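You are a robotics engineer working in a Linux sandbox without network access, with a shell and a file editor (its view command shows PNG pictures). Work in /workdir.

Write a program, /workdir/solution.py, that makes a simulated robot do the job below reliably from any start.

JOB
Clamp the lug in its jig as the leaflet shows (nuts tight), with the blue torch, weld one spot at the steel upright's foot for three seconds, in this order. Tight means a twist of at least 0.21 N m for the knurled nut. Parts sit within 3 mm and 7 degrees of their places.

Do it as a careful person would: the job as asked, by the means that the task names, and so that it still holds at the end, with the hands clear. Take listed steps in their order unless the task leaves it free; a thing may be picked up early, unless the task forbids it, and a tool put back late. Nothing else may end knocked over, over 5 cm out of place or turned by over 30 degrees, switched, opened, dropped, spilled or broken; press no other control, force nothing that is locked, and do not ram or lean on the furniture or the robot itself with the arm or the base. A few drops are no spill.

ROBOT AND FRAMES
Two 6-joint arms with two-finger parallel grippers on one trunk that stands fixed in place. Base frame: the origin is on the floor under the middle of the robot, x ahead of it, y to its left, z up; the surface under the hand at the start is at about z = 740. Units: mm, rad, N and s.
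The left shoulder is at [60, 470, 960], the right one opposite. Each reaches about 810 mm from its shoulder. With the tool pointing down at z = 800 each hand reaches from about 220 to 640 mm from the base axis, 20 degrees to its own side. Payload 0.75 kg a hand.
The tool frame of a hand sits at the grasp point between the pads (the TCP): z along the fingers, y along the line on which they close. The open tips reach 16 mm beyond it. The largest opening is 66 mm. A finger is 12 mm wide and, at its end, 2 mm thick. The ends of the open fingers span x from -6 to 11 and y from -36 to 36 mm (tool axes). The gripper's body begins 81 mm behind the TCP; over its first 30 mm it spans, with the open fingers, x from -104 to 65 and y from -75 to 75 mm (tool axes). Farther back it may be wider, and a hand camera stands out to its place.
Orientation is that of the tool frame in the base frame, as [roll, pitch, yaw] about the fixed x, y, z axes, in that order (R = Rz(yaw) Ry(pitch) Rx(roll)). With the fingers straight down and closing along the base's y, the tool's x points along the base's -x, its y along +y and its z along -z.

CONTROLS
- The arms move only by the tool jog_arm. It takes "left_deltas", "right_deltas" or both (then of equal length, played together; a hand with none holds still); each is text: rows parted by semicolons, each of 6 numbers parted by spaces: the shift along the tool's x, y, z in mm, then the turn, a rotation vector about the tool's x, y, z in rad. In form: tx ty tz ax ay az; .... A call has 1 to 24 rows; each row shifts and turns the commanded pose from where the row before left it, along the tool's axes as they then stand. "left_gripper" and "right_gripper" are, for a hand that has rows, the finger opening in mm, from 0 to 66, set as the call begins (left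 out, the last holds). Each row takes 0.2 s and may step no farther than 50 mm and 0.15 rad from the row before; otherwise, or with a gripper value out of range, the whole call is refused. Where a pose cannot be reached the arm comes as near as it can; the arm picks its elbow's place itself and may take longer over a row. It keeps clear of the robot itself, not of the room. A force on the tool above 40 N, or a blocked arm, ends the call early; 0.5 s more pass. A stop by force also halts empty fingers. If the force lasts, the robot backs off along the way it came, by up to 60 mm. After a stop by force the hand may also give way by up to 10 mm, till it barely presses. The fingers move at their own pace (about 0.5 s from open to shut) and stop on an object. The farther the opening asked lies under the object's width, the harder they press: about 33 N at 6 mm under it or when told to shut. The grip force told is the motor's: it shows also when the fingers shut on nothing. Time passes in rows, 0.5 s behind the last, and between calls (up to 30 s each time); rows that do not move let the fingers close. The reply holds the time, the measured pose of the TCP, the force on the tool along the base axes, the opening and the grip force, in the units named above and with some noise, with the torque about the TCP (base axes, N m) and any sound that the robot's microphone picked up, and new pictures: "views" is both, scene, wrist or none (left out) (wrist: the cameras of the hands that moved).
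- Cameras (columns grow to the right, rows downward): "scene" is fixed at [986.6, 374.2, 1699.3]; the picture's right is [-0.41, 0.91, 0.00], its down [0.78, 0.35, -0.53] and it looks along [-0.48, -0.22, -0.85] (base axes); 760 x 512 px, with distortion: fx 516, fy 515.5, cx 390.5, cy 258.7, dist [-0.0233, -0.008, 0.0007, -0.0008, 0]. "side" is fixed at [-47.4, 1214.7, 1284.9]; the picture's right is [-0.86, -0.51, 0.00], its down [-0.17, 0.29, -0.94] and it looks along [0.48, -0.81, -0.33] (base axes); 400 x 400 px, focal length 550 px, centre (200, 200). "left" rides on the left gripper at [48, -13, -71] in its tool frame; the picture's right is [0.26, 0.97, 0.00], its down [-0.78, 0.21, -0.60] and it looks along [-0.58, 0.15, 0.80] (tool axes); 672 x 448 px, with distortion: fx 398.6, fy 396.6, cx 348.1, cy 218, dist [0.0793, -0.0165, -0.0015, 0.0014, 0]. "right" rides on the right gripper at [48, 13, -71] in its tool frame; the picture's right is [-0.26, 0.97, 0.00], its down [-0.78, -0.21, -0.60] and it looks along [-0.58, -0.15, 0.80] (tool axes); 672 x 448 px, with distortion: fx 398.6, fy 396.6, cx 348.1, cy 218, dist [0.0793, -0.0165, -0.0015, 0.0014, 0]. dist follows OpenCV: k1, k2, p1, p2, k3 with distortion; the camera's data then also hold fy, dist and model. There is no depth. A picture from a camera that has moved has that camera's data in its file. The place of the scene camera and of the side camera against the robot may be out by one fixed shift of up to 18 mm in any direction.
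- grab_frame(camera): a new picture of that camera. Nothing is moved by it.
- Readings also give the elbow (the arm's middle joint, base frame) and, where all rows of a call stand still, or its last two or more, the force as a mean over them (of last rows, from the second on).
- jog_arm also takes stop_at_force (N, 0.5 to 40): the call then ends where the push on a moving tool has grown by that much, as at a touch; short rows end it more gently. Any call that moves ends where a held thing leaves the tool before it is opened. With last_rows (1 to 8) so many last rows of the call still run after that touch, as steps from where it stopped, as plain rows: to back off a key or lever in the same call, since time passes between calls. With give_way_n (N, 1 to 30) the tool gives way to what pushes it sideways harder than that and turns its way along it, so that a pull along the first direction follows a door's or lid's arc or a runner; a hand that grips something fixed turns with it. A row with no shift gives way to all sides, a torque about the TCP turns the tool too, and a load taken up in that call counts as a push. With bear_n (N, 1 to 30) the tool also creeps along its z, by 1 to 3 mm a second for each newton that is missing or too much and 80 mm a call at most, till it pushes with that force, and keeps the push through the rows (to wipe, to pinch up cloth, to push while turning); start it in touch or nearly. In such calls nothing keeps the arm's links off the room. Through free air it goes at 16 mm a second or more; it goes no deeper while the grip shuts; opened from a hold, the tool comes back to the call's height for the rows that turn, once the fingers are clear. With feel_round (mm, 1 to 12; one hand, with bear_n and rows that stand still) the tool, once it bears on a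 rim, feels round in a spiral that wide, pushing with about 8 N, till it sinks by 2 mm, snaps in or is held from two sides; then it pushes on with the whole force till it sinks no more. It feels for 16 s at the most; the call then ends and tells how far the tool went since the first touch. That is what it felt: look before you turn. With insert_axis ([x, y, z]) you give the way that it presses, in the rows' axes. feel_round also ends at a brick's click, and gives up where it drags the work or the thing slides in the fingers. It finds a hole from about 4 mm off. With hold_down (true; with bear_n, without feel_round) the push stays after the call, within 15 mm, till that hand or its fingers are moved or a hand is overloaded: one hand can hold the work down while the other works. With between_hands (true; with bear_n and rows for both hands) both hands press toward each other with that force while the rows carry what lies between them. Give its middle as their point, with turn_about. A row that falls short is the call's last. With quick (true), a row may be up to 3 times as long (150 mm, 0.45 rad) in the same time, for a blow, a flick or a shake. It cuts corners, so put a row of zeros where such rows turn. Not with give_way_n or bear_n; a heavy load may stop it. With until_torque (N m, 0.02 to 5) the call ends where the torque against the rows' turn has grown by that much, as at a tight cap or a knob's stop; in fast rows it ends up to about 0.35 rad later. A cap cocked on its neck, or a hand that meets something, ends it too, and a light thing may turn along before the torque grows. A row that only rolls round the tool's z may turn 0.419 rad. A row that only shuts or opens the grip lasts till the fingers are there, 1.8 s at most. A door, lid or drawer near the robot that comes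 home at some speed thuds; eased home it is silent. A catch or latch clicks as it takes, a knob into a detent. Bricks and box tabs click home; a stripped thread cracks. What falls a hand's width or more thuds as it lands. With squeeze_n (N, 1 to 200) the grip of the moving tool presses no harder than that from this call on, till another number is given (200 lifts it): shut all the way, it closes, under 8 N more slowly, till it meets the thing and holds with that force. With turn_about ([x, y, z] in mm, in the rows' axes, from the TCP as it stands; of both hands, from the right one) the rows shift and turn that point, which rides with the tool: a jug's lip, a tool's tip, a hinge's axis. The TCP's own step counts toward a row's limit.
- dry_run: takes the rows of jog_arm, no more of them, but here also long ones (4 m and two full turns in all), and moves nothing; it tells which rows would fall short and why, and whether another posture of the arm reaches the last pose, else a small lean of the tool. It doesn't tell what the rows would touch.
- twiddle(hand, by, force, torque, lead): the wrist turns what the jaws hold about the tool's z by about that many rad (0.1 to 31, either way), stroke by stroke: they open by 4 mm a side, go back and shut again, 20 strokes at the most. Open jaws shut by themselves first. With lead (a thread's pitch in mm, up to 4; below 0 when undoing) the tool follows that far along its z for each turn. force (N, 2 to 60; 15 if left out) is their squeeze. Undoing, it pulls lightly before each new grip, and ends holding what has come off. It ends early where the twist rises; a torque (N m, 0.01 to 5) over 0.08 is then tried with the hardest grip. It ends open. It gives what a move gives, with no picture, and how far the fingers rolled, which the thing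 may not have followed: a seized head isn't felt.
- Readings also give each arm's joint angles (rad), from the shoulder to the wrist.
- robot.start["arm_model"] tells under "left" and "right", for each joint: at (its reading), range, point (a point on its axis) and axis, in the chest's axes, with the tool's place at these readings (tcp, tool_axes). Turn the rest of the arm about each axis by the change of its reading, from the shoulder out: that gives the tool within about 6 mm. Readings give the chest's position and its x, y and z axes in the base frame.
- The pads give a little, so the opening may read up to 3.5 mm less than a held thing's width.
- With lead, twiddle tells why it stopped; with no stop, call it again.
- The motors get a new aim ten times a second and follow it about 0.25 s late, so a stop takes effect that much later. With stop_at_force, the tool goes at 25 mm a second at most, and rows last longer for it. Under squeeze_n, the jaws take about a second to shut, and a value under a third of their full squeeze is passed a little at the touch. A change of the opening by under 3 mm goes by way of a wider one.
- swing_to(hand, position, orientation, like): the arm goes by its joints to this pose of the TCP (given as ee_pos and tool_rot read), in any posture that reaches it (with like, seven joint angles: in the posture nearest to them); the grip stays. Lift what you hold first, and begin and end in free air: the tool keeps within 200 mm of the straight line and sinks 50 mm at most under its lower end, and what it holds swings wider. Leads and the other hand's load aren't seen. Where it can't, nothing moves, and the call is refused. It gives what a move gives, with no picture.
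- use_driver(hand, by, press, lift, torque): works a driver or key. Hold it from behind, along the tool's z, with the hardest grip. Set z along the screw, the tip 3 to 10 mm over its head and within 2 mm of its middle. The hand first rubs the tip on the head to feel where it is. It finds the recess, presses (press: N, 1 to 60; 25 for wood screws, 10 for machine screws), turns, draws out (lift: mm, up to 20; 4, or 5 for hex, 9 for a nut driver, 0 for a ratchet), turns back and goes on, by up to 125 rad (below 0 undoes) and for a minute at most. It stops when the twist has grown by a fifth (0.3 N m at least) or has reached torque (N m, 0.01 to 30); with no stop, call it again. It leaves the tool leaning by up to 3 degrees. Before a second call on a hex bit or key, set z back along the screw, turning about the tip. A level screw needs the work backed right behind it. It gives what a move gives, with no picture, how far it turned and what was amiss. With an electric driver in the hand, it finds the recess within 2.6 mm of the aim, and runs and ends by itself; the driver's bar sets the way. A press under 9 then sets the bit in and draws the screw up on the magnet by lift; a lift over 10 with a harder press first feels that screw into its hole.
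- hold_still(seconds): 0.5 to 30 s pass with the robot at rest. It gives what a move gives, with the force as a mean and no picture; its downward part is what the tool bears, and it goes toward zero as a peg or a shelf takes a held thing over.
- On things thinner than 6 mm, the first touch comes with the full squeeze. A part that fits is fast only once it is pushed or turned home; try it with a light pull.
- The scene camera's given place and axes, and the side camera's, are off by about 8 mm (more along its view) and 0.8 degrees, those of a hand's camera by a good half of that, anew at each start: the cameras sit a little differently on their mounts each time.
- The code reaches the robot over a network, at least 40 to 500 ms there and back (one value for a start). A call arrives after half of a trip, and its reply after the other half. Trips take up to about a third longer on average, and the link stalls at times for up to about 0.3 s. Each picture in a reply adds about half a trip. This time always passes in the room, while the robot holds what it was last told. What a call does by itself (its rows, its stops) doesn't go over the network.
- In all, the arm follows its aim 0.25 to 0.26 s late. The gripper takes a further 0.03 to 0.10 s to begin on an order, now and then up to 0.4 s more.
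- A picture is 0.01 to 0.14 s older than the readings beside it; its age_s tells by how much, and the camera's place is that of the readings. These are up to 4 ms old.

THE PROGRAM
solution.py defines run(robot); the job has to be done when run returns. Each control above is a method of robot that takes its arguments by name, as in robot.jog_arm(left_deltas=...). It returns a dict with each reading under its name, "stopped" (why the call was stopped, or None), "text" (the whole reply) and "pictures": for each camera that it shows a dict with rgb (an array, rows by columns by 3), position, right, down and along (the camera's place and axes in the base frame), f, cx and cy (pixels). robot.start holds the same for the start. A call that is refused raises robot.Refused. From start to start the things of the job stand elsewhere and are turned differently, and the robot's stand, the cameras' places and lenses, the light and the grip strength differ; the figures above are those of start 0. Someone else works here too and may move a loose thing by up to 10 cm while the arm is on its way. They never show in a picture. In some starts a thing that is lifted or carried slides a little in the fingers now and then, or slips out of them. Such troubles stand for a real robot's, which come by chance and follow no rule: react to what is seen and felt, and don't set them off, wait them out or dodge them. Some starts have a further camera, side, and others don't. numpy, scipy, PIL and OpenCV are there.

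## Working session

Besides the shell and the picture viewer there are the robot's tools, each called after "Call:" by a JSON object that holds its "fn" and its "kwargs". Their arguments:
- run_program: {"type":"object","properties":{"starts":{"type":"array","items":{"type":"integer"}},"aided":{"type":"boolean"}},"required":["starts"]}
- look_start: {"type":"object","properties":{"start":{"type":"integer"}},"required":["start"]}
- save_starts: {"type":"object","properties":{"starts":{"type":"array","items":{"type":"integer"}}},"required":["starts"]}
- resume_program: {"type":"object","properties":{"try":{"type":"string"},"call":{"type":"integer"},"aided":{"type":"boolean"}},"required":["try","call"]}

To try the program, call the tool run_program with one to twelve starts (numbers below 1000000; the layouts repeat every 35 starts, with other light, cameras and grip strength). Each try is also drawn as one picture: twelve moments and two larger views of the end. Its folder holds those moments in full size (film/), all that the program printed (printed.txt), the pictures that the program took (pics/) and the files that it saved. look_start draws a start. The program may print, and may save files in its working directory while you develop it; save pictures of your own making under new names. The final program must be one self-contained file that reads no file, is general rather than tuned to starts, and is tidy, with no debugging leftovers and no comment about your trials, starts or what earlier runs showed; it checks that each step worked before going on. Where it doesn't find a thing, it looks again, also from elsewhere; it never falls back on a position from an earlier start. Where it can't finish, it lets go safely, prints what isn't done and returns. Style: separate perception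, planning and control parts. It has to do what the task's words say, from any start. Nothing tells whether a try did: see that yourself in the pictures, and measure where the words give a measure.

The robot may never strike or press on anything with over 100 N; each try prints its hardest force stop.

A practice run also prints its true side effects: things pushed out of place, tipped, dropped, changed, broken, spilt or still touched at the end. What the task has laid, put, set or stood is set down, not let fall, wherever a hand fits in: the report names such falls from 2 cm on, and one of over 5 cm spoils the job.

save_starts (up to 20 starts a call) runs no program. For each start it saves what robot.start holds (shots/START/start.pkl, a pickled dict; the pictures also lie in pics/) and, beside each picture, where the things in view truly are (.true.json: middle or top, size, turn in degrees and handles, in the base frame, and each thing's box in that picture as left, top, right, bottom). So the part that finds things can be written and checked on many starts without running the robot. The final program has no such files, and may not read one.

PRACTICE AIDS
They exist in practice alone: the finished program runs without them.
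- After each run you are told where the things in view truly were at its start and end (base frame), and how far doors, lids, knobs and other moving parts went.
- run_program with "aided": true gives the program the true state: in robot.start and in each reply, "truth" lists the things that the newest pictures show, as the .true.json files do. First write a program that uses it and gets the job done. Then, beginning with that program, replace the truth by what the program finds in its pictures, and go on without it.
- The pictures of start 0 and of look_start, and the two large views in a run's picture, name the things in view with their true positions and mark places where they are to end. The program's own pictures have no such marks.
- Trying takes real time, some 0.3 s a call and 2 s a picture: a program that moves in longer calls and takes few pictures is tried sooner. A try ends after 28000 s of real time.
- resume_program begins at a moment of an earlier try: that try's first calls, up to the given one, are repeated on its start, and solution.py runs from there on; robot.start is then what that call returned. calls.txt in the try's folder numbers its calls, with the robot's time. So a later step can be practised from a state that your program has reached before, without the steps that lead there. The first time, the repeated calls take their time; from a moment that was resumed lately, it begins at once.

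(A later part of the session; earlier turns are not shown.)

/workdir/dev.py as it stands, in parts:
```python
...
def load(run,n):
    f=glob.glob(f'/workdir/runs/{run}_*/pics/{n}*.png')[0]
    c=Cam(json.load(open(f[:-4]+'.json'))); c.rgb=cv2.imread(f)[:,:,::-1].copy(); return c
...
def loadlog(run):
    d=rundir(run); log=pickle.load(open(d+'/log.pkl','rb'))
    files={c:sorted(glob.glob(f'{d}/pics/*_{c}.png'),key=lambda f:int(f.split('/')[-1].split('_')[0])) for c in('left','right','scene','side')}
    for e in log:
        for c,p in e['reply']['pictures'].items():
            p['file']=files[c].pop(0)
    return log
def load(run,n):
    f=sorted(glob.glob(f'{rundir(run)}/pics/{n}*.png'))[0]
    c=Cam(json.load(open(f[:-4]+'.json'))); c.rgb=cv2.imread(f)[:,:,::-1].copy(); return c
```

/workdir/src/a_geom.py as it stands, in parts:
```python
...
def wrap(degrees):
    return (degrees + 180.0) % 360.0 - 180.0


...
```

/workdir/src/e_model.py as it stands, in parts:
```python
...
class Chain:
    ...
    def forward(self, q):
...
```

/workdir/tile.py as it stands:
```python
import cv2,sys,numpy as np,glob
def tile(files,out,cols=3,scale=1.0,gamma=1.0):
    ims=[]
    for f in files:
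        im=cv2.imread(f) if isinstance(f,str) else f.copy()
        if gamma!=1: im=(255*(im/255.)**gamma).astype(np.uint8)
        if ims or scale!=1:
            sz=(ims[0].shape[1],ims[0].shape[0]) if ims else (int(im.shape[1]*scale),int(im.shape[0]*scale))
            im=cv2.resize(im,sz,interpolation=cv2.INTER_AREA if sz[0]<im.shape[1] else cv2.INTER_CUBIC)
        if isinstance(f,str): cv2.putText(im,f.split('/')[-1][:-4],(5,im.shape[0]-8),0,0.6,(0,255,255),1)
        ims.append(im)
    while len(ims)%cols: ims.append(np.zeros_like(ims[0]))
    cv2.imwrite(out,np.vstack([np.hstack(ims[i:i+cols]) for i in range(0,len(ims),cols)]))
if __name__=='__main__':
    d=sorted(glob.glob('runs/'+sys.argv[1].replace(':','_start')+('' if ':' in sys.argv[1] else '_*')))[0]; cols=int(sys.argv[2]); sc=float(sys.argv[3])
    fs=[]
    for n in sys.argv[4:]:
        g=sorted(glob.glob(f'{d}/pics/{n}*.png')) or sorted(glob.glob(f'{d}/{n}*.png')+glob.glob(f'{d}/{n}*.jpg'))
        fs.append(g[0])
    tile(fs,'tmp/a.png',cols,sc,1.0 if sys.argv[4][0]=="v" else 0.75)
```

View /workdir/runs/020_start34/film.png

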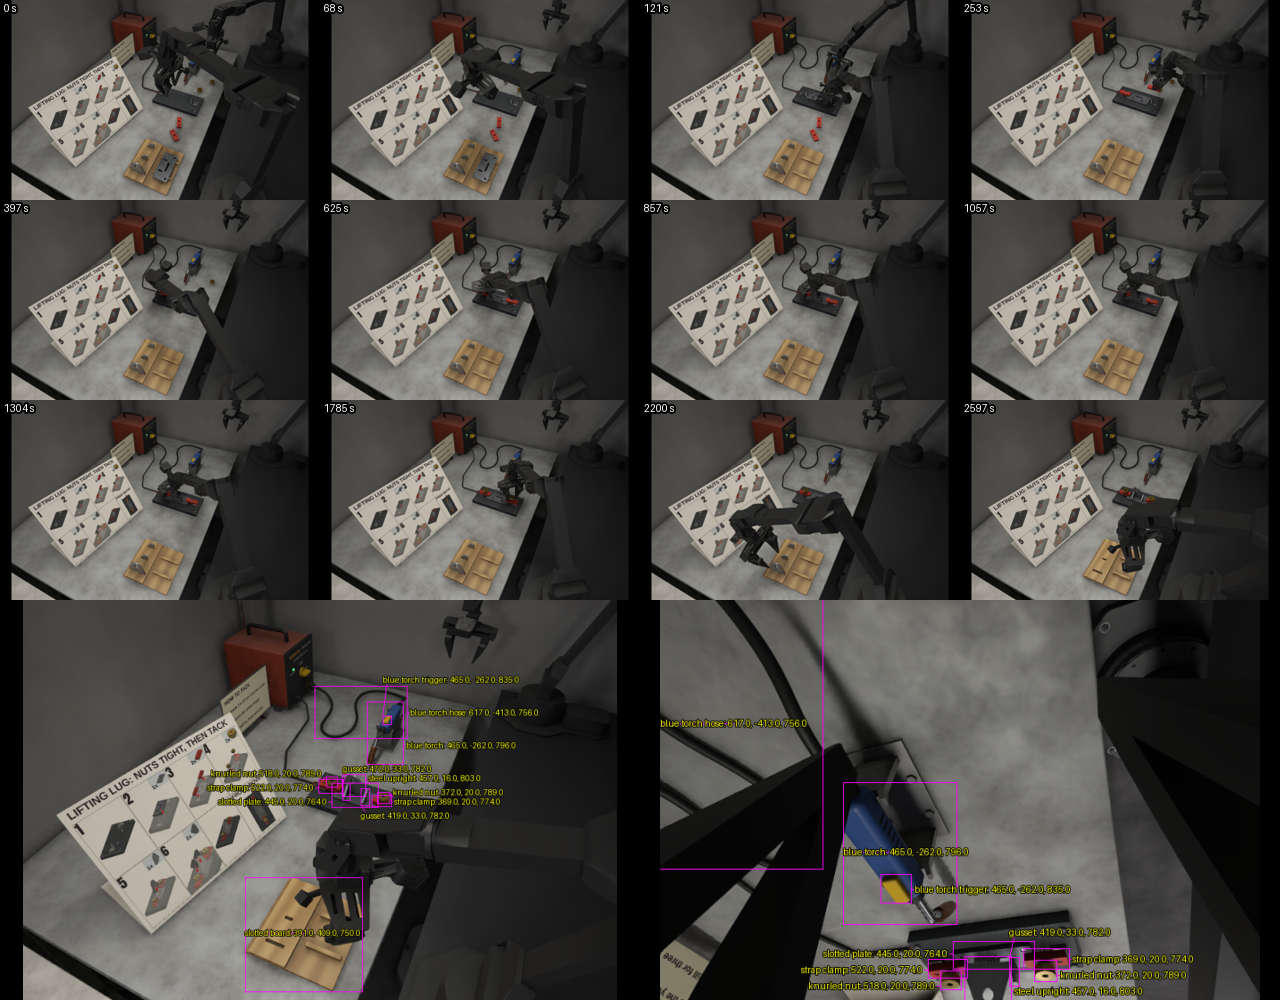

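```bash
cd /workdir; cat > tmp/track.py <<'E'
from al import *
import os
L=loadlog(os.environ['R']); last={}
for e in L:
    for t in e['reply'].get('truth',[]):
        if t['name'].endswith(os.environ['T']):
            k=(t['centre'],t.get('yaw'),t.get('tilt'))
            if not any(np.abs(np.array(k[0])-l[0]).max()<=1 and abs(wrap(k[1]-l[1]))<=2 and abs(k[2]-l[2])<=1 for l in last.values()) and e['n']>=int(os.environ.get('A',0)): print(e['n'],e['name'],*k); last[len(last)]=k
E
R=020:34 T=upright A=1070 python3 - < tmp/track.py; W=170 ./pr 020:34 1078 1204 | grep -v "watch\|slip"
```

```text
1070 jog_arm [445.0, 14.0, 797.0] -179.0 0
1096 jog_arm [445.0, 15.0, 796.0] -179.0 2
1105 jog_arm [445.0, 10.0, 796.0] 180.0 6
1148 jog_arm [446.0, 12.0, 796.0] 180.0 2
1167 jog_arm [462.0, 15.0, 808.0] 177.0 24
1170 jog_arm [457.0, 17.0, 804.0] 167.0 0
1173 jog_arm [457.0, 15.0, 804.0] 170.0 0
1176 jog_arm [457.0, 12.0, 804.0] 174.0 2
1191 jog_arm [457.0, 12.0, 804.0] 172.0 0
1201 jog_arm [457.0, 15.0, 804.0] 170.0 5
1253 jog_arm [457.0, 15.0, 803.0] 170.0 7
1257 jog_arm [457.0, 16.0, 803.0] 170.0 9
1078 MOVE gusset left final 2.5 pinch 0 head -178 lean 20 camz 0.3 -> head -90 lean 20 camz 0.3
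1081 locate gusset [-8.95 388.86 16.25 0.07 0.08 -88.98] moved [0.67 -0.09 -0. 0.32 -0.11 -0.13] 0.85 52 0.92 337 TRUE [-9. 389. 31.] -89.0 0
1083 locate gusset [-9.27 388.82 16.36 -0.09 0.01 -88.93] moved [-0.31 -0.04 0.1 -0.15 0.06 0.05] 0.74 71 0.88 433 TRUE [-9. 389. 31.] -89.0 0
1089 gripped 5.0 [-0.07 -0.78 0.12 0.07 -0.11 0.01]
== checkpoint taken call 1090 t=2397
1101 SINK [9.16 -0.09 20.79 0.52 -1.02 0.2] pressed 0.0 0 q1 1.076
1104 SINK [-3.28 0.54 6.66 -1.72 -0.1 -0.48] pressed 0.0 0 q1 1.086
1107 SINK [-0.76 -2.03 6.7 -0.67 -0.1 -0.53] pressed 4.5 0 q1 1.088
1110 SINK [0.02 -2.17 6.32 -0.88 -0.13 -0.76] pressed 7.1 0 q1 1.090
1119 SINK [5.03 -3.47 20.28 -1.08 -0.87 -0.3] pressed 0.0 0 q1 1.091
1122 SINK [-2.07 1.45 6.45 -0.55 0.01 -0.04] pressed 0.0 0 q1 1.097
1125 SINK [0.25 0.55 0.2 0.64 -0.31 0.17] pressed 0.0 0 q1 1.110
1130 SET gusset True [0.09 0.6 -0.85 -0.04 -0.72 1.6]
== checkpoint gusset call 1131 t=2511
1131 MOVE gusset left final 2.5 pinch 0 head -179 lean 20 camz 0.3 -> head -90 lean 20 camz 0.3
1133 locate gusset [-8.42 329.6 15.53 0.3 0.02 -88.64] moved [0.15 0.64 -0.95 0.29 -0.4 0.42] 0.86 51 0.92 332 TRUE [-8. 330. 31.] -89.0 0
1135 locate gusset [-8.64 329.5 16.08 0.17 -0.1 -88.44] moved [-0.22 -0.11 0.55 -0.16 0.01 0.21] 0.76 72 0.92 327 TRUE [-8. 330. 31.] -89.0 0
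1145 gripped 5.0 [-0.41 -0.58 -0.89 0.28 -0.05 -0.09]
== checkpoint taken call 1146 t=2531
1157 SINK [-7.63 -7.35 19.34 0.04 -0.28 -1.4] pressed 0.0 0 q1 0.961
1160 SINK [-10.93 -5.4 5.97 -0.91 0.46 -1.19] pressed 0.0 0 q1 0.979
1163 SINK [-10.84 -5.65 5.97 -0.9 0.3 -1.28] pressed 4.5 0 q1 0.979
1166 SINK [-10.63 -6.15 5.98 -0.72 -0.37 -1.64] pressed 7.5 0 q1 0.977
1175 SINK [-0.52 2.42 9.95 0. 0.49 -0.02] pressed 0.0 0 q1 0.970
1178 SINK [-0.4 -1.38 11.2 0.37 -0.31 -0.24] pressed 0.0 1 q1 0.971
1181 SINK [-0.41 -2.25 11.2 -0.41 -0.37 -0.04] pressed 0.0 1 q1 0.972
1184 SINK [-0.04 -0.58 10.49 0.61 -0.7 -0.5] pressed 0.0 1 q1 0.973
1187 SINK [0.03 -0.74 10.38 0.41 -0.89 -0.52] pressed 0.0 2 q1 0.974
1190 SINK [0.21 -0.08 9.93 0.49 -0.96 -0.09] pressed 0.0 3 q1 0.975
1193 SINK [0.08 0.2 6.49 0.38 -1.12 -0.19] pressed 1.1 3 q1 0.977
1196 SINK [0.12 0.57 5.35 0.35 -0.8 -0.24] pressed 4.4 3 q1 0.978
1199 SINK [0.06 0.16 3.69 0. -0.73 -0.68] pressed 5.8 3 q1 0.981
1204 SET gusset True [-0.6 1.37 -0.22 1.41 -3.95 -1.95]
== checkpoint gusset call 1205 t=2711
```

```bash
cd /workdir; W=190 ./pr 020:34 1090 1104;  W=190 ./pr 020:34 1147 1160; ls runs/020_start34/v109* runs/020_start34/v115*|xargs -n1 basename | tr '\n' ' '; python3 tile.py 020:34 2 1 v1101a_watch v1101b_watch v1157a_watch v1157b_watch
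```

```text
1095 watch left moved [0.44 -0.75 -0.24 -0.06 0.12 -0.11] [0.81 161, 0.66 1109, 0.65 74] F [1.7 -1.1 0.8]
1095 watch right moved [-0.36 0.4 0.14 -0.06 0.18 -0.08] [0.97 129, 0.83 533, 0.68 48] F [-2.7 -7.5 0.4]
1095 gusset [30.85 11.16 57.82 -0.09 -0.47 0.13] slip [0.5 0.13 0.31 -0.06 -0.03 -0.22] TRUE [31. 11. 73.] 0.0 1
1098 watch left moved [0.36 -1.38 0.38 1.52 0.18 0.02] [0.69 163, 0.62 996, 0.67 77] F [5.5 -4.9 -1.7]
1098 watch right moved [-0.22 -0.23 0.23 0.14 0.07 -0.01] [0.96 128, 0.77 523, 0.62 45] F [-2.7 -7.5 0.4]
1098 gusset [32.68 11.08 54.12 0.96 -0.55 -0.09] slip [0.27 -0.12 -0.68 -0.12 -0.07 0.46] TRUE [32. 12. 69.] 1.0 1
1101 watch left moved [0.17 -0.28 0.32 0.4 0.18 -0.05] [0.67 163, 0.59 1123, 0.70 76] F [9.7 -7.2 -0.9]
1101 watch right moved [-0.33 -0.46 0.22 0.21 0.05 -0.04] [0.96 126, 0.77 523, 0.60 49] F [-2.7 -7.5 0.4]
1101 gusset [34.16 12.21 48.79 0.52 -1.02 0.2] slip [-0.53 0.05 0.38 -0.03 -0.9 0.36] TRUE [33. 13. 64.] 1.0 2
1101 SINK [9.16 -0.09 20.79 0.52 -1.02 0.2] pressed 0.0 0 q1 1.076
1104 watch left moved [0.01 1.26 0.38 -1.16 -0.21 -0.04] [0.67 89, 0.61 1090, 0.72 76] F [-3.3 5. 8.]
1104 watch right moved [-0.37 0.01 0.1 -0.01 -0.03 0.] [0.96 110, 0.80 481, 0.66 42] F [-2.7 -7.5 0.4]
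1104 gusset [21.72 12.84 34.66 -1.72 -0.1 -0.48] slip [0.38 -0. 0.42 0.38 1.41 0.02] TRUE [22. 13. 50.] 0.0 1
1104 SINK [-3.28 0.54 6.66 -1.72 -0.1 -0.48] pressed 0.0 0 q1 1.086
1151 watch left moved [0.14 -0.31 -0.26 0.24 0.24 0.09] [0.88 150, 0.56 1029, 0.71 71] F [-2.2 0.1 6.]
1151 watch right moved [0.11 -0.18 -0.91 0.11 0.02 0.04] [0.83 160, 0.74 685, 0.75 71] F [-0.4 -3.1 0.2]
1151 gusset [-28.19 4.23 62.24 0.12 -0.41 -1.03] slip [0.67 -0.14 0.79 0.23 -0.11 0.66] TRUE [-28. 4. 77.] -1.0 0
1154 watch left moved [-0.2 -0.02 -0.06 -0.03 -0. -0.] [0.88 136, 0.56 949, 0.70 71] F [-7.6 1.1 6.7]
1154 watch right moved [0.06 -0.16 -0.4 0.17 -0.03 -0.03] [0.82 160, 0.74 682, 0.85 68] F [-0.4 -3.1 0.2]
1154 gusset [-31.67 4.54 50.96 -0.7 -0.65 -1.17] slip [-0.13 -0.14 0.39 0.44 0.13 0.3] TRUE [-32. 5. 66.] -1.0 1
1157 watch left moved [-0.19 0.36 0. 0. -0.13 -0.02] [0.86 131, 0.51 1026, 0.67 71] F [-15.5 6.5 10.4]
1157 watch right moved [-0.32 -0.18 -0.2 0.1 -0.02 0.01] [0.83 159, 0.74 675, 0.83 68] F [-0.4 -3.1 0.2]
1157 gusset [-32.63 4.95 47.34 0.04 -0.28 -1.4] slip [-0.09 -0.18 -0.13 0.02 -0.36 0.15] TRUE [-33. 5. 63.] -1.0 2
1157 SINK [-7.63 -7.35 19.34 0.04 -0.28 -1.4] pressed 0.0 0 q1 0.961
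1160 watch left moved [-0.1 1.29 0.16 -1.08 0.17 0.31] [0.53 83, 0.62 842, 0.65 71] F [-12. -1.6 12.3]
1160 watch right moved [-0.56 0.14 0.34 -0.16 0.02 0.11] [0.81 154, 0.73 638, 0.75 46] F [-0.4 -3.1 0.2]
1160 gusset [-35.93 6.9 33.97 -0.91 0.46 -1.19] slip [0.03 0.02 0.33 -0.26 0.57 -0.05] TRUE [-36. 7. 50.] -1.0 3
1160 SINK [-10.93 -5.4 5.97 -0.91 0.46 -1.19] pressed 0.0 0 q1 0.979
v1095a_watch.png v1095b_watch.png v1098a_watch.png v1098b_watch.png v1151a_watch.png v1151b_watch.png v1154a_watch.png v1154b_watch.png v1157a_watch.png v1157b_watch.png 
```

View /workdir/tmp/a.png

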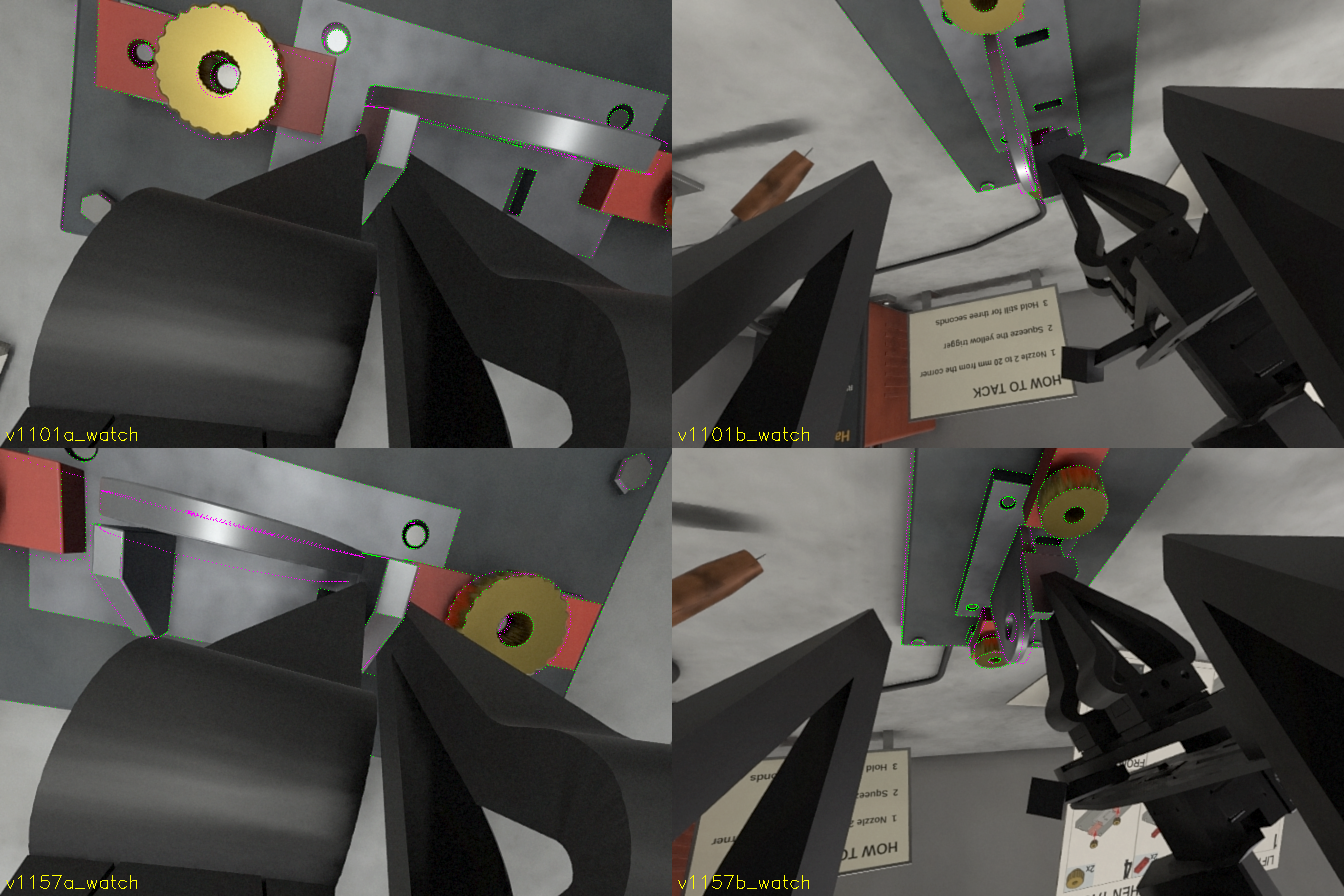

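```bash
cd /workdir; cat > tmp/st.sh <<'E'
#!/bin/bash
W=300 ./pr $1 $2 $3 | grep "stroke \|STROKES" | sed -E 's/^([0-9]+) stroke ([0-9]+) at ([-0-9.]+) twist ([-0-9.]+) gap ([0-9.]+).*TRUE \[[^]]*\] ([-0-9]+)\.0.*/\2:\3,\4,\6/; s/^([0-9]+) stroke ([0-9]+) at ([-0-9.]+) twist ([-0-9.]+) gap.*/\2:\3,\4/; s/^200/H/; s/,0\./,./; s/(.*STROKES.*)/\n\1\n/' | tr '\n' ' ' | sed 's/ [0-9]* STROKES/\n&/g'; echo
E
chmod +x tmp/st.sh; tmp/st.sh 020:34; tmp/st.sh 020:14
```

```text
 210 STROKES left 20 head 12 lean 35 camz -0.6 head -102 lean 35 camz -0.6  12:6.41,.15,142 12:5.89,.16,34 12:5.53,.13,158 12:4.93,.20,158 12:4.58,.21,-56 12:4.33,.22,-56 12:3.85,.16,-175 12:3.60,.14,-54 12:3.03,.20,-54 12:2.90,.20,64 12:2.26,.19,64 12:1.67,.15,-176 12:1.31,.17,-176 12:1.13,.17,64 0:0.27,.07,-56 0:0.27,.06,-56 0:0.27,.09,-56 H:0.73,.07,-56 H:0.49,.08,-117 H:0.28,.09,-117 H:0.22,.10,-146 H:0.17,.08,-176 H:-0.00,.07,153 H:-0.10,.20,123 H:-0.28,.44,92 H:-0.22,.25,77 H:-0.41,.25,74 H:-0.26,.19,73 H:-0.41,.23,73 H:-0.32,.25,73 H:-0.21,.20,73 H:-0.35,.20,73 H:-0.34,.24,73 H:-0.32,.17,72 H:-0.33,.16,72 H:-0.37,.13,72 H:-0.33,.10,72 H:-0.42,.12,72 H:-0.29,.10,72 H:-0.31,.10,72 H:-0.39,.13,71 H:-0.34,.15,71 H:-0.33,.12,71 H:-0.33,.15,71 H:-0.27,.14,70 H:-0.32,.15,70 H:-0.30,.10,70 
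 403 STROKES left 20 head 12 lean 35 camz -0.6 head -102 lean 35 camz -0.6  0:-0.75,.08,70 0:-0.75,.10,70 0:-0.75,.09,70 H:-0.27,.14,70 H:-0.30,.09,70 H:-0.28,.17,70 H:-0.26,.13,70 H:-0.25,.11,70 H:-0.25,.11,70 H:-0.29,.13,70 H:-0.26,.20,70 H:-0.26,.13,70 H:-0.26,.21,70 H:-0.29,.10,70 H:-0.28,.12,70 H:-0.26,.18,70 H:-0.30,.14,69 H:-0.29,.14,69 H:-0.29,.17,69 H:-0.30,.18,69 H:-0.28,.15,69 H:-0.28,.18,69 H:-0.31,.14,69 H:-0.31,.14,69 H:-0.26,.14,69 H:-0.27,.19,69 H:-0.29,.14,69 H:-0.29,.17,68 H:-0.24,.21,68 H:-0.27,.20,68 H:-0.29,.19,68 H:-0.27,.13,68 H:-0.25,.13,68 
 547 STROKES left 20 head 12 lean 35 camz -0.6 head -102 lean 35 camz -0.6  0:-0.24,.07,68 0:-0.24,.03,68 0:-0.24,.05,68 H:-0.27,.25,68 H:-0.23,.19,68 H:-0.29,.23,68 H:-0.28,.22,68 H:-0.27,.21,68 H:-0.28,.17,68 H:-0.31,.24,67 H:-0.21,.19,67 H:-0.28,.25,67 H:-0.22,.19,67 H:-0.26,.20,67 H:-0.25,.20,67 H:-0.26,.20,67 H:-0.21,.17,67 H:-0.22,.22,67 H:-0.24,.20,67 H:-0.19,.14,67 H:-0.25,.23,67 H:-0.22,.14,67 H:-0.28,.18,67 H:-0.23,.20,67 H:-0.22,.20,67 H:-0.21,.15,67 H:-0.22,.19,66 H:-0.25,.21,66 H:-0.24,.19,66 H:-0.22,.18,66 H:-0.24,.16,66 H:-0.26,.27,66 H:-0.25,.20,66 
 688 STROKES left 20 head 12 lean 35 camz -0.6 head -102 lean 35 camz -0.6  0:-0.20,.05,66 0:-0.20,.05,66 0:-0.20,.07,66 H:-0.22,.24,66 H:-0.29,.22,66 H:-0.20,.21,66 H:-0.23,.25,66 H:-0.27,.21,66 H:-0.22,.22,66 H:-0.26,.21,66 H:-0.29,.22,66 H:-0.28,.21,65 H:-0.24,.27,65 H:-0.33,.21,65 H:-0.27,.25,65 H:-0.22,.24,65 H:-0.20,.25,65 H:-0.28,.26,65 H:-0.29,.24,65 H:-0.26,.20,65 H:-0.30,.30,65 H:-0.28,.24,65 H:-0.31,.24,65 H:-0.25,.25,65 H:-0.28,.22,65 H:-0.22,.33,65 H:-0.31,.30,64 H:-0.32,.26,64 H:-0.26,.21,64 H:-0.32,.29,64 H:-0.22,.27,64 
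 852 STROKES left 25 head -42 lean 0 camz -0.0 head 174 lean 0 camz -0.0  12:5.63,.10,77 12:5.36,.10,-65 12:4.74,.10,153 12:4.02,.08,10 12:3.33,.10,-134 12:3.88,.08,83 12:2.59,.12,-56 12:3.07,.07,160 12:1.84,.08,16 12:0.52,.09,-126 12:0.96,.11,94 12:0.88,.13,-51 12:0.74,.36,-160 0:-0.17,.10,-162 0:-0.17,.08,-162 0:-0.17,.08,-162 H:-0.46,.22,-162 H:-0.96,.27,-173 H:-0.82,.28,-179 H:-0.82,.28,-179 H:-0.25,.18,-179 H:-0.54,.13,-179 H:-0.23,.27,-179 H:-0.36,.27,-180 H:-0.16,.29,-180 H:-0.51,.30,180 H:0.09,.28,180 H:-0.22,.34,179 H:-0.18,.28,179 H:-0.12,.35,179 H:-0.18,.28,179 H:-0.16,.37,179 H:-0.27,.33,178 H:-0.69,.33,178 

 263 STROKES left 8 head -18 lean 45 camz -0.7 head -60 lean 45 camz -0.7  12:6.34,.14,13 12:6.45,.11,-25 12:6.30,.14,-70 12:6.15,.13,-105 12:6.05,.12,-134 12:5.97,.12,-164 12:5.74,.17,135 12:5.60,.14,135 12:5.54,.14,105 12:5.32,.09,76 12:5.40,.11,46 12:5.20,.16,16 12:5.17,.12,-14 12:4.92,.00,-44 12:4.88,.16,-74 12:4.80,.16,-104 12:4.62,.12,-164 12:4.47,.19,-164 12:4.43,.11,167 12:4.31,.13,136 12:4.29,.14,107 12:4.04,.17,76 12:4.05,.13,47 12:3.82,.16,17 12:3.85,.15,-14 12:3.64,.16,-74 12:3.59,.16,-74 12:3.50,.13,-104 12:3.50,.13,-133 12:3.21,.17,-165 12:3.15,.12,167 12:2.70,.14,136 12:2.94,-0.10,106 12:2.74,.19,76 12:2.74,.18,47 12:2.57,.15,-14 12:2.54,.15,-14 12:2.41,.19,-44 12:2.28,.13,-74 12:2.29,.13,-103 12:2.09,.16,-134 12:1.85,.16,-164 12:1.91,-0.02,166 12:1.78,.11,136 12:1.76,.12,107 12:1.50,.18,46 12:1.49,.15,46 12:1.28,.17,16 12:1.26,.15,-14 12:1.06,.16,-43 12:1.07,.16,-74 12:0.99,.15,-104 12:0.85,.15,-134 12:0.67,.15,-164 12:0.60,.14,137 12:0.50,.18,137 0:0.37,.11,106 0:0.37,-0.04,106 0:0.37,.09,106 H:0.32,.12,106 H:0.15,.14,79 H:0.04,.10,50 H:-0.14,.08,20 H:-0.00,.32,-9 H:-0.19,.34,-36 H:-0.22,.14,-38 H:-0.38,.21,-50 H:-0.23,.19,-50 H:-0.20,.26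,-51 H:-0.21,.25,-51 H:-0.26,.24,-51 H:-0.14,.22,-51 H:-0.13,.19,-51 H:-0.27,.34,-51 H:-0.21,.24,-51 H:-0.19,.21,-51 H:-0.27,.26,-51 H:-0.24,.21,-51 H:-0.18,.21,-51 H:-0.26,.21,-51 H:-0.39,.24,-51 H:-0.21,.27,-51 
 672 STROKES left 23 head 18 lean 20 camz -0.3 head -114 lean 20 camz -0.3  12:6.73,.17,3 12:6.19,.14,-116 12:5.72,.10,123 12:5.53,.13,4 12:4.94,.15,-116 12:4.71,.12,123 12:3.58,.15,4 12:3.36,.13,-116 12:3.32,.18,123 12:3.08,.12,-2 12:2.19,.11,-123 12:1.39,.14,113 12:1.87,.12,-19 0:0.46,.06,-31 0:0.46,.02,-31 0:0.46,.00,-31 H:0.45,.10,-31 H:0.38,.07,-61 H:0.31,.10,-121 H:-0.06,.08,-121 H:-0.01,.08,-150 H:-0.40,.09,179 H:-0.61,.08,149 H:-0.77,.11,119 H:-0.54,.33,89 H:-0.53,.18,75 H:-0.50,.20,67 H:-0.54,.19,66 H:-0.42,.18,65 H:-0.40,.20,65 H:-0.29,.21,65 H:-0.42,.23,65 H:-0.35,.16,64 H:-0.41,.17,64 H:-0.51,.19,64 H:-0.31,.23,64 H:-0.38,.19,64 H:-0.37,.19,64 H:-0.27,.20,63 H:-0.33,.16,63 H:-0.45,.24,62 H:-0.44,.23,61 H:-0.55,.24,61 H:-0.43,.26,61 H:-0.51,.25,61 H:-0.39,.24,61 
 879 STROKES left 23 head 18 lean 20 camz -0.3 head -114 lean 20 camz -0.3  0:-0.45,.07,61 0:-0.45,.06,61 0:-0.45,.04,61 H:-0.40,.24,61 H:-0.39,.19,61 H:-0.36,.25,61 H:-0.53,.29,60 H:-0.52,.24,60 H:-0.31,.27,60 H:-0.36,.28,60 H:-0.32,.24,60 H:-0.52,.20,60 H:-0.48,.24,60 H:-0.48,.29,60 H:-0.48,.27,59 H:-0.54,.28,59 
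```

```bash
cd /workdir; W=150 ./pr 020:14 935 1190 | grep "MOVE\|SINK\|SET\|TROU\|nozzle\|trigger\|locate" | sed 's/pressed/p/; s/moved \[[^]]*\]//'; python3 - <<'E'
import pickle
for s in (34,14):
    L=pickle.load(open(f'/workdir/runs/020_start{s}/log.pkl','rb')); print(s,max(e['reply'].get('left_finger_force',0) for e in L))
E
```

```text
940 MOVE upright left final 3.2 pinch 0 head -20 lean 41 camz 0.7 -> head -0 lean 41 camz 0.7
943 locate upright [12.74 436.69 14.63 -0.63 0.07 -19.19]  0.75 95 0.80 703 TRUE [10. 437. 45.] -19.0 0
945 locate upright [12.86 436.88 14.34 -0.66 0.11 -19.2]  0.82 131 0.82 758 TRUE [10. 437. 45.] -19.0 0
966 SINK [0.02 0.2 15.1 0.06 -0.12 -0.2] p 0.0 0 q1 1.215
969 SINK [0.6 2.52 6.59 0.44 -0.01 0.42] p 0.0 0 q1 1.224
972 SINK [1.48 1.57 6.52 0.37 -0. 0.67] p 4.4 0 q1 1.229
975 SINK [1.46 0.82 6.55 1.25 0.4 0.64] p 7.5 0 q1 1.230
984 SINK [3.19 -0.19 16.03 -0.39 -0.29 0.26] p 0.0 0 q1 1.213
987 SINK [-1.44 -0.43 6.35 -0.22 0.69 0.36] p 0.0 0 q1 1.223
990 SINK [-0.07 -0.42 4.94 -0.05 0.58 0.12] p 3.1 0 q1 1.225
993 SINK [-0.06 -0.28 -0.3 -0.12 0.71 0.09] p 2.3 0 q1 1.234
998 SET upright True [0.18 -0.28 -1. 0.1 -0.01 0.15]
999 MOVE gusset left [26.94 255.24 7. 0. 0. 114.79] 6.7 pinch 0 head 163 lean 20 camz 0.3 -> head 25 lean 20 camz 0.3
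1002 locate gusset [-26.62 323.33 14.67 -0.02 0.2 -109.18]  0.84 52 0.88 371 TRUE [-28. 324. 31.] -109.0 0
1004 locate gusset [-26.79 323.79 14.35 0.06 0.16 -109.06]  0.81 74 0.91 379 TRUE [-28. 324. 31.] -109.0 0
1020 SINK [2.06 -0.34 9.41 -0.19 -0.21 -0.28] p 0.0 0 q1 0.967
1022 SINK [2.45 -1.02 5.77 -0.25 -0.24 -0.08] p 0.0 0 q1 0.976
1024 SINK [-0.53 0.08 0.97 -0.07 0.49 0.04] p 0.0 0 q1 0.984
1026 SINK [-0.68 -0.06 -1.18 0.07 0.6 -0.12] p 0.3 0 q1 0.988
1030 locate gusset [26.78 255.03 5.26 -0.13 -0.03 115.75]  0.68 95 0.68 95 TRUE [25. 256. 22.] 116.0 0
1030 MOVE gusset left final 4.6 pinch 0 head 26 lean 49 camz 0.8 -> head -90 lean 49 camz 0.8
1032 locate gusset [27.1 255.27 5.11 -0.19 -0.03 115.77]  0.71 94 0.71 94 TRUE [25. 256. 22.] 116.0 0
1034 locate gusset [26.63 255.22 4.97 -0.4 0.06 115.9]  0.76 137 0.76 137 TRUE [25. 256. 22.] 116.0 0
1055 SINK [-0.64 0.6 11.37 0.41 0.32 -0.09] p 0.0 0 q1 1.373
1058 SINK [4.49 -0.35 13.18 0.09 -0.56 0.7] p 0.0 0 q1 1.377
1061 SINK [3.37 -2.16 14.29 -0.15 -0.01 0.19] p 0.0 0 q1 1.387
1064 SINK [-0.03 0.45 7.55 0.44 1. 0.77] p 0.0 0 q1 1.385
1067 SINK [0.18 0.35 6.3 0.46 1.01 0.83] p 3.2 0 q1 1.388
1070 SINK [0.21 -0.1 0.7 0.41 1.37 0.71] p 1.9 0 q1 1.403
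1073 SINK [-0.01 0.06 -0.6 0.37 1.31 0.8] p 2.8 0 q1 1.400
1078 SET gusset True [0.13 -0.16 -0.86 -0.16 0.08 1.06]
1079 MOVE gusset left final 4.0 pinch 0 head 161 lean 20 camz 0.3 -> head -90 lean 20 camz 0.3
1082 locate gusset [-7.05 380.75 14.72 -0.13 -0.21 -109.22]  0.89 51 0.93 286 TRUE [-9. 381. 31.] -109.0 0
1084 locate gusset [-7.48 380.67 14.77 -0.25 0.01 -109.26]  0.80 74 0.90 335 TRUE [-9. 381. 31.] -109.0 0
1104 SINK [1.53 0.54 13.33 -0.13 -0.12 -0.22] p 0.0 0 q1 1.301
1107 SINK [0.38 1.02 10.87 -0.43 0.25 -0.17] p 0.0 0 q1 1.302
1110 SINK [0.53 0.74 9.12 -0.6 0.29 0.02] p 0.0 1 q1 1.303
1113 SINK [-1.11 0.58 7.77 -0.83 0.79 0.04] p 0.0 2 q1 1.303
1116 SINK [-1.07 0.55 7.52 -0.64 0.95 -0.02] p 0.0 3 q1 1.309
1119 SINK [1.38 -0.33 6.38 -0.49 0.36 0.2] p 3.4 3 q1 1.311
1122 SINK [2.74 -1.26 6.83 0.21 0.61 0.07] p 7.9 3 q1 1.303
1131 SINK [3.41 0.05 20.85 -0.25 -0.41 -0.11] p 0.0 0 q1 1.292
1134 SINK [-0.16 -0.05 5.87 -0.32 0.36 0.19] p 0.0 0 q1 1.300
1137 SINK [0.07 0.16 -0.06 -0.74 0.46 0.26] p 0.0 0 q1 1.309
1142 SET gusset False [-0.21 0.31 -1.65 0.12 0.27 1.34]
1142 TROUBLE the gusset does not rest on its seat
1159 locate torch [20.3 -280.39 78.23 -0.54 -0.04 89.62]  0.88 204 0.84 305 TRUE [20. -281. 56.] -90.0 0
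1161 locate torch [20.09 -281.5 78.55 -0.8 -0.39 89.71]  0.82 242 0.78 345 TRUE [20. -281. 56.] -90.0 0
1181 nozzle [-14.05 -0.58 24.24]
1184 nozzle [-15.46 -5.15 5.17]
1187 nozzle [-10.41 -5.01 4.42]
1190 nozzle [-5.56 -5.03 3.98]
34 33.9
14 28.7
```

```bash
cd /workdir; cat > tmp/ctl.py <<'E'
from al import *
import os
np.set_printoptions(precision=0,linewidth=200,formatter={'float':lambda v:'%3.0f'%v})
for spec in os.environ['R'].split():
    run,a,b=spec.split(','); L=loadlog(run); print(spec); ch=CAL['left'].chain
    for e in L:
        c=e.get('ctl')
        if c and int(a)<=e['n']<=int(b) and (c['held'] or os.environ.get('ALL')):
            ch=CAL[c['hand']].chain
            print(e['n'],'F' if c['free'] else '-','mv',(c['wanted']-c['start'])[:5]*1e3,'miss',(c['wanted']-c['q'])[:5]*1e3,'cmd-q',(c['command']-c['q'])[:5]*1e3,''.join('-0+'[int(h)+1] for h in c['heading'][:5]),'play',c['play'][:3]*1e3,'trim',c['trim'][:5]*1e3,'xyz',(ch.forward(c['q'])-ch.forward(c['wanted']))[:3,3])
E
R="020:14,950,993 020:14,1092,1137 020:34,1146,1160" python3 - < tmp/ctl.py
```

```text
020:14,950,993
952 - mv [  1 -62  -4 230   7] miss [  1  -6  -0   2   1] cmd-q [ -5 -31 -14 -22   5] ---++ play [  2   4   1] trim [ -4  -1   8 -24   4] xyz [ -1  -0  -3]
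955 F mv [-1011 532 -1265 1962 782] miss [  0 -17  19  42 -21] cmd-q [ -6 -24  19  18 -17] -+++- play [  2   4   1] trim [ -4  -1   8 -24   4] xyz [ -5  -2  -9]
956 F mv [  2  21  97  81 -119] miss [  2 -10  15  14  -8] cmd-q [  1 -23  17  20 -19] ++++- play [  2   4   1] trim [ -4  -7  10   5 -11] xyz [ -2  -2  -3]
961 F mv [ 13  45 -110 -79  71] miss [  2  10 -17  -6  22] cmd-q [  2  -7 -33   8   6] ++--+ play [  3   3   2] trim [ -2  -9  12  15 -17] xyz [ -0  -2   2]
964 F mv [  1  18 -15  -3  15] miss [  1   1   1  -1  -1] cmd-q [  3 -14 -19   8  -1] ++--+ play [  3   3   2] trim [ -1  -7  10  11  -1] xyz [ -0  -1   1]
967 - mv [ -0   7   5   4 -11] miss [ -1  -2  -3  -4  -4] cmd-q [  2 -16  -0   8  -6] ++++- play [  3   4   1] trim [ -0  -7  10  10  -1] xyz [  0   2  -2]
970 - mv [ -0   5   3  -5 -15] miss [ -2   0   7  -5 -18] cmd-q [  1 -14   9   6 -19] ++++- play [  3   4   1] trim [ -0  -7  10  10  -1] xyz [  1   3   2]
973 - mv [ -0   3   2  -9  -6] miss [ -2   3  10 -10 -14] cmd-q [  1 -11  12   2 -15] ++++- play [  3   4   1] trim [ -0  -7  10  10  -1] xyz [  3   2   5]
976 - mv [ -0 -30 -31 -20  51] miss [ -1 -18  19  -2  -8] cmd-q [  2 -61   0   7 -10] +---+ play [  3   4   1] trim [ -0  -7  10  10  -1] xyz [  2   1  -5]
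979 F mv [ -5 -20  69  18 -54] miss [ -4 -11   3  -0  -7] cmd-q [ -7 -54   5  11  -9] --++- play [  3   4   1] trim [ -0  -7  10  10  -1] xyz [  1   4  -7]
982 F mv [ -3   2  -6  -6  -8] miss [ -2  -9  21   2  -7] cmd-q [ -8 -23   2  10 -14] -+--- play [  5   7   1] trim [ -2 -10   9  10  -5] xyz [  3  -1   1]
985 - mv [ -0   6   4 -11  -2] miss [  1 -11  18  -0  -8] cmd-q [ -7 -26  21  11 -19] -+++- play [  5   6   0] trim [ -2 -10  12  11 -11] xyz [  1  -1  -1]
988 - mv [ -0   7   4  12 -11] miss [  1  -5  17   4  -8] cmd-q [ -7 -20  20  15 -20] -+++- play [  5   6   0] trim [ -2 -10  12  11 -11] xyz [  1  -2   2]
991 - mv [ -0   6   3   5  -6] miss [ -0 -10  23   7 -11] cmd-q [ -8 -25  26  18 -23] -+++- play [  5   6   0] trim [ -2 -10  12  11 -11] xyz [  1  -2   1]
020:14,1092,1137
1092 - mv [ -1 -35 -12   2  48] miss [ -2  -4   0   2   5] cmd-q [  5 -48   0   0  -6] +--++ play [  4   3   0] trim [  3 -12  22  -2 -11] xyz [  0   0  -2]
1094 F mv [-499  43 -322 -333 -276] miss [ -0 -20  35  -1 -22] cmd-q [ -2 -39  48  -3 -33] -++-- play [  4   3   0] trim [  3 -12  22  -2 -11] xyz [  1  -0  -1]
1095 F mv [  1  92 -33  -7 -64] miss [  1  -8  25  -5   5] cmd-q [ -0 -30  24  -8 -21] -+--- play [  4   3   0] trim [  2 -15  25  -3 -26] xyz [  4  -3   4]
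1099 F mv [  0   0  47 -11 -26] miss [  2 -10   1  -0   8] cmd-q [  0 -31  20  -7 -15] -++-- play [  4   4   0] trim [  2 -14  28  -5 -23] xyz [ -1  -1  -6]
1102 F mv [  1  -4   9  -5  -5] miss [ -1  -6   6   3   1] cmd-q [  5 -56  22  -3 -17] +-+-- play [  4   1   0] trim [  2 -17  26  -5 -17] xyz [  1  -0  -1]
1105 - mv [  0   5   4  -6  -5] miss [ -1  -3   6  -3  -3] cmd-q [  4 -29  23  -8 -20] +++-- play [  4   2   0] trim [  2 -18  25  -4 -17] xyz [  1   1  -0]
1108 - mv [  0   0   0  -5  -2] miss [ -2  -1  -2  -4   5] cmd-q [  3 -27  14  -9 -12] +++-- play [  4   2   0] trim [  2 -18  25  -4 -17] xyz [  2   2  -2]
1111 - mv [  0   0   0  -4  -0] miss [ -2  -3  -1  -4  -0] cmd-q [  3 -29  16  -9 -17] +++-- play [  4   2   0] trim [  2 -18  25  -4 -17] xyz [  1   2  -3]
1114 - mv [  0   0   0   0  -5] miss [ -3  -9  10  -3 -12] cmd-q [  3 -35  26  -7 -29] +++-- play [  4   2   0] trim [  2 -18  25  -4 -17] xyz [  0   2  -3]
1117 - mv [  0   6   4  -1 -14] miss [ -3  -5  12  -1 -10] cmd-q [  2 -31  29  -5 -27] +++-- play [  4   2   0] trim [  2 -18  25  -4 -17] xyz [  1   1   1]
1120 - mv [  0   5   3  -3  -3] miss [ -5   8  -3   5   7] cmd-q [  0 -18  14   0 -10] +++-- play [  4   2   0] trim [  2 -18  25  -4 -17] xyz [  3   1   4]
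1123 - mv [ -0 -29 -30   7  56] miss [ -4  -7   8   2   5] cmd-q [  1 -59   7  -2 -12] +--++ play [  4   2   0] trim [  2 -18  25  -4 -17] xyz [  3   1  -1]
1126 F mv [-13   7  18  19  -7] miss [ -4   0 -11   6   3] cmd-q [ -6 -26   6   2 -14] -+++- play [  4   2   0] trim [  2 -18  25  -4 -17] xyz [ -0   2  -3]
1129 F mv [ -5   7  -3  -1 -11] miss [ -2  -0  19  -1 -12] cmd-q [ -6 -29  16  -1 -26] -+-+- play [  5   1   0] trim [  0 -19  23  -1 -15] xyz [  2  -0   6]
1132 - mv [  0  14  10 -10 -14] miss [  0   7  -6  -4  10] cmd-q [ -6 -17  12  -7 -13] -++-- play [  6   3   0] trim [ -0 -17  27  -1 -22] xyz [  2  -0   2]
1135 - mv [  0   6   3  -1  -9] miss [ -1   3  -4  -3   9] cmd-q [ -6 -21  14  -6 -14] -++-- play [  6   3   0] trim [ -0 -17  27  -1 -22] xyz [  2   0   1]
020:34,1146,1160
1146 - mv [  0 -47   0   3  45] miss [ -2  -1   2   5   0] cmd-q [ 27 -24 -23   3   2] +--++ play [  6   4   2] trim [ 23   5  -4  -4   1] xyz [  1  -0   0]
1147 F mv [-531  38 -314 -192 -289] miss [  2 -23  42  -6 -22] cmd-q [ 19 -24  32 -11 -23] -++-- play [  6   4   2] trim [ 23   5  -4  -4   1] xyz [  3  -4  -0]
1148 F mv [  1  46  76 -24 -114] miss [ 15  -4  22  -4 -12] cmd-q [ 33 -13  26 -13 -28] -++-- play [  6   4   2] trim [ 24  -3  10  -8 -15] xyz [ -4  -8   4]
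1152 F mv [ 16   8  34 -18 -38] miss [ 18   1   5   9   0] cmd-q [ 58  -7  18  -3 -24] +++-- play [  5   3   2] trim [ 35  -2  19 -10 -24] xyz [ -7  -9   3]
1155 F mv [ 17  17  -6   3   3] miss [ 21   4   7   2  -6] cmd-q [ 73  -3  -1  -3 -29] ++-++ play [  6   4   3] trim [ 46  -2  20  -6 -23] xyz [ -8  -9   4]
1158 - mv [ -0  15   4  16 -21] miss [ 25   1   0  15 -10] cmd-q [ 92  -3  16   9 -37] +++-- play [  6   6   2] trim [ 61  -0  21  -5 -27] xyz [-14 -10   1]
```

```bash
cd /workdir; W=170 ./pr 020:14 1170 1215 | grep -v "watch" | sed 's/slip \[[^]]*\]//'; ls runs/020_start14/ | grep "v12[012]" | tr '\n' ' '; ls runs/020_start14/film | tr '\n' ' '
```

```text
1175 gripped 31.7 [-0.43 -1.42 0.43 0.38 -0.1 -0.]
1181 torch [-64.35 -120.34 127.68 39.58 39.21 31.]  TRUE [-80. -113. 118.] -134.0 55
1181 choose torch [-65.3 -119.71 129.91 40.11 38.48 32.71] [0.75 171, 0.72 233] [6. 6.6 6.1 5. -3.7 -3.4 -2.6 -2.2 -3.2] TRUE [-80. -113. 118.] -134.0 55
1181 torch [-65.12 -119.63 129.33 40.38 38.54 32.78]  TRUE [-80. -113. 118.] -134.0 55
1181 nozzle [-14.05 -0.58 24.24]
1184 torch [-67.2 -119.96 115.57 40.44 40.45 29.26]  TRUE [-83. -113. 105.] -136.0 57
1184 nozzle [-15.46 -5.15 5.17]
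1187 torch [-65.9 -119.65 112.57 40.37 38.44 29.38]  TRUE [-81. -113. 102.] -137.0 55
1187 nozzle [-10.41 -5.01 4.42]
1190 torch [-64.76 -119.01 110.3 40.19 36.58 29.23]  TRUE [-80. -112. 99.] -138.0 54
1190 nozzle [-5.56 -5.03 3.98]
1193 torch [-66.34 -119.12 110.16 40.88 36.27 28.78]  TRUE [-81. -111. 99.] -139.0 54
1193 nozzle [-5.99 -5.13 4.71]
1197 torch [-66.34 -119.63 110.98 41.06 36.37 29.06]  TRUE [-80. -111. 100.] -138.0 54
1200 torch [-66.85 -119.17 111.66 40.86 36.52 28.99]  TRUE [-81. -111. 100.] -138.0 54
1201 nozzle [-7.23 -4.87 6.08]
== checkpoint aimed call 1201 t=2356
1204 HEARD click
1204 trigger 1.2000000000002728 34.2 click
1205 held 3.400000000000091
1208 torch [-67.2 -118.99 112.01 40.7 36.82 28.99]  TRUE [-81. -112. 100.] -138.0 54
1208 nozzle [-8.13 -4.8 5.85]
1215 torch [18.77 -283.96 121.7 -5.88 6.18 89.62]  TRUE [21. -288. 93.] -91.0 12
1215 choose torch [18.15 -283.24 122.09 -5.32 6.29 90.05] [0.48 175] [1.1 0. 0.1 -1.4 -2.6 -1.9 -2.3] TRUE [21. -288. 93.] -91.0 12
1215 torch [18.34 -278.77 120.91 -5.75 6.25 89.9]  TRUE [21. -288. 93.] -91.0 12
v1200a_watch.png v1200b_watch.png v1208a_watch.png v1208b_watch.png v1215a_torch.png v1215a_watch.png v1217a_watch.png v1219a_watch.png v1221a_watch.png v1223a_watch.png v1225a_watch.png v1227a_watch.png v1229a_watch.png 00_0s.png 01_59s.png 02_132s.png 03_210s.png 04_323s.png 05_494s.png 06_757s.png 07_942s.png 08_1159s.png 09_1429s.png 10_1856s.png 11_2230s.png 
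```

```bash
cd /workdir; grep WELD runs/020_start14/printed.txt; python3 tile.py 020:14 2 1 v1200a_watch v1200b_watch v1208a_watch v1208b_watch
```

```text
1156 WELD -0.05 [ -63.87 -120.22 111.25 40.5 34.86 28.38] [ 0.04 0.74 -0.67]
```

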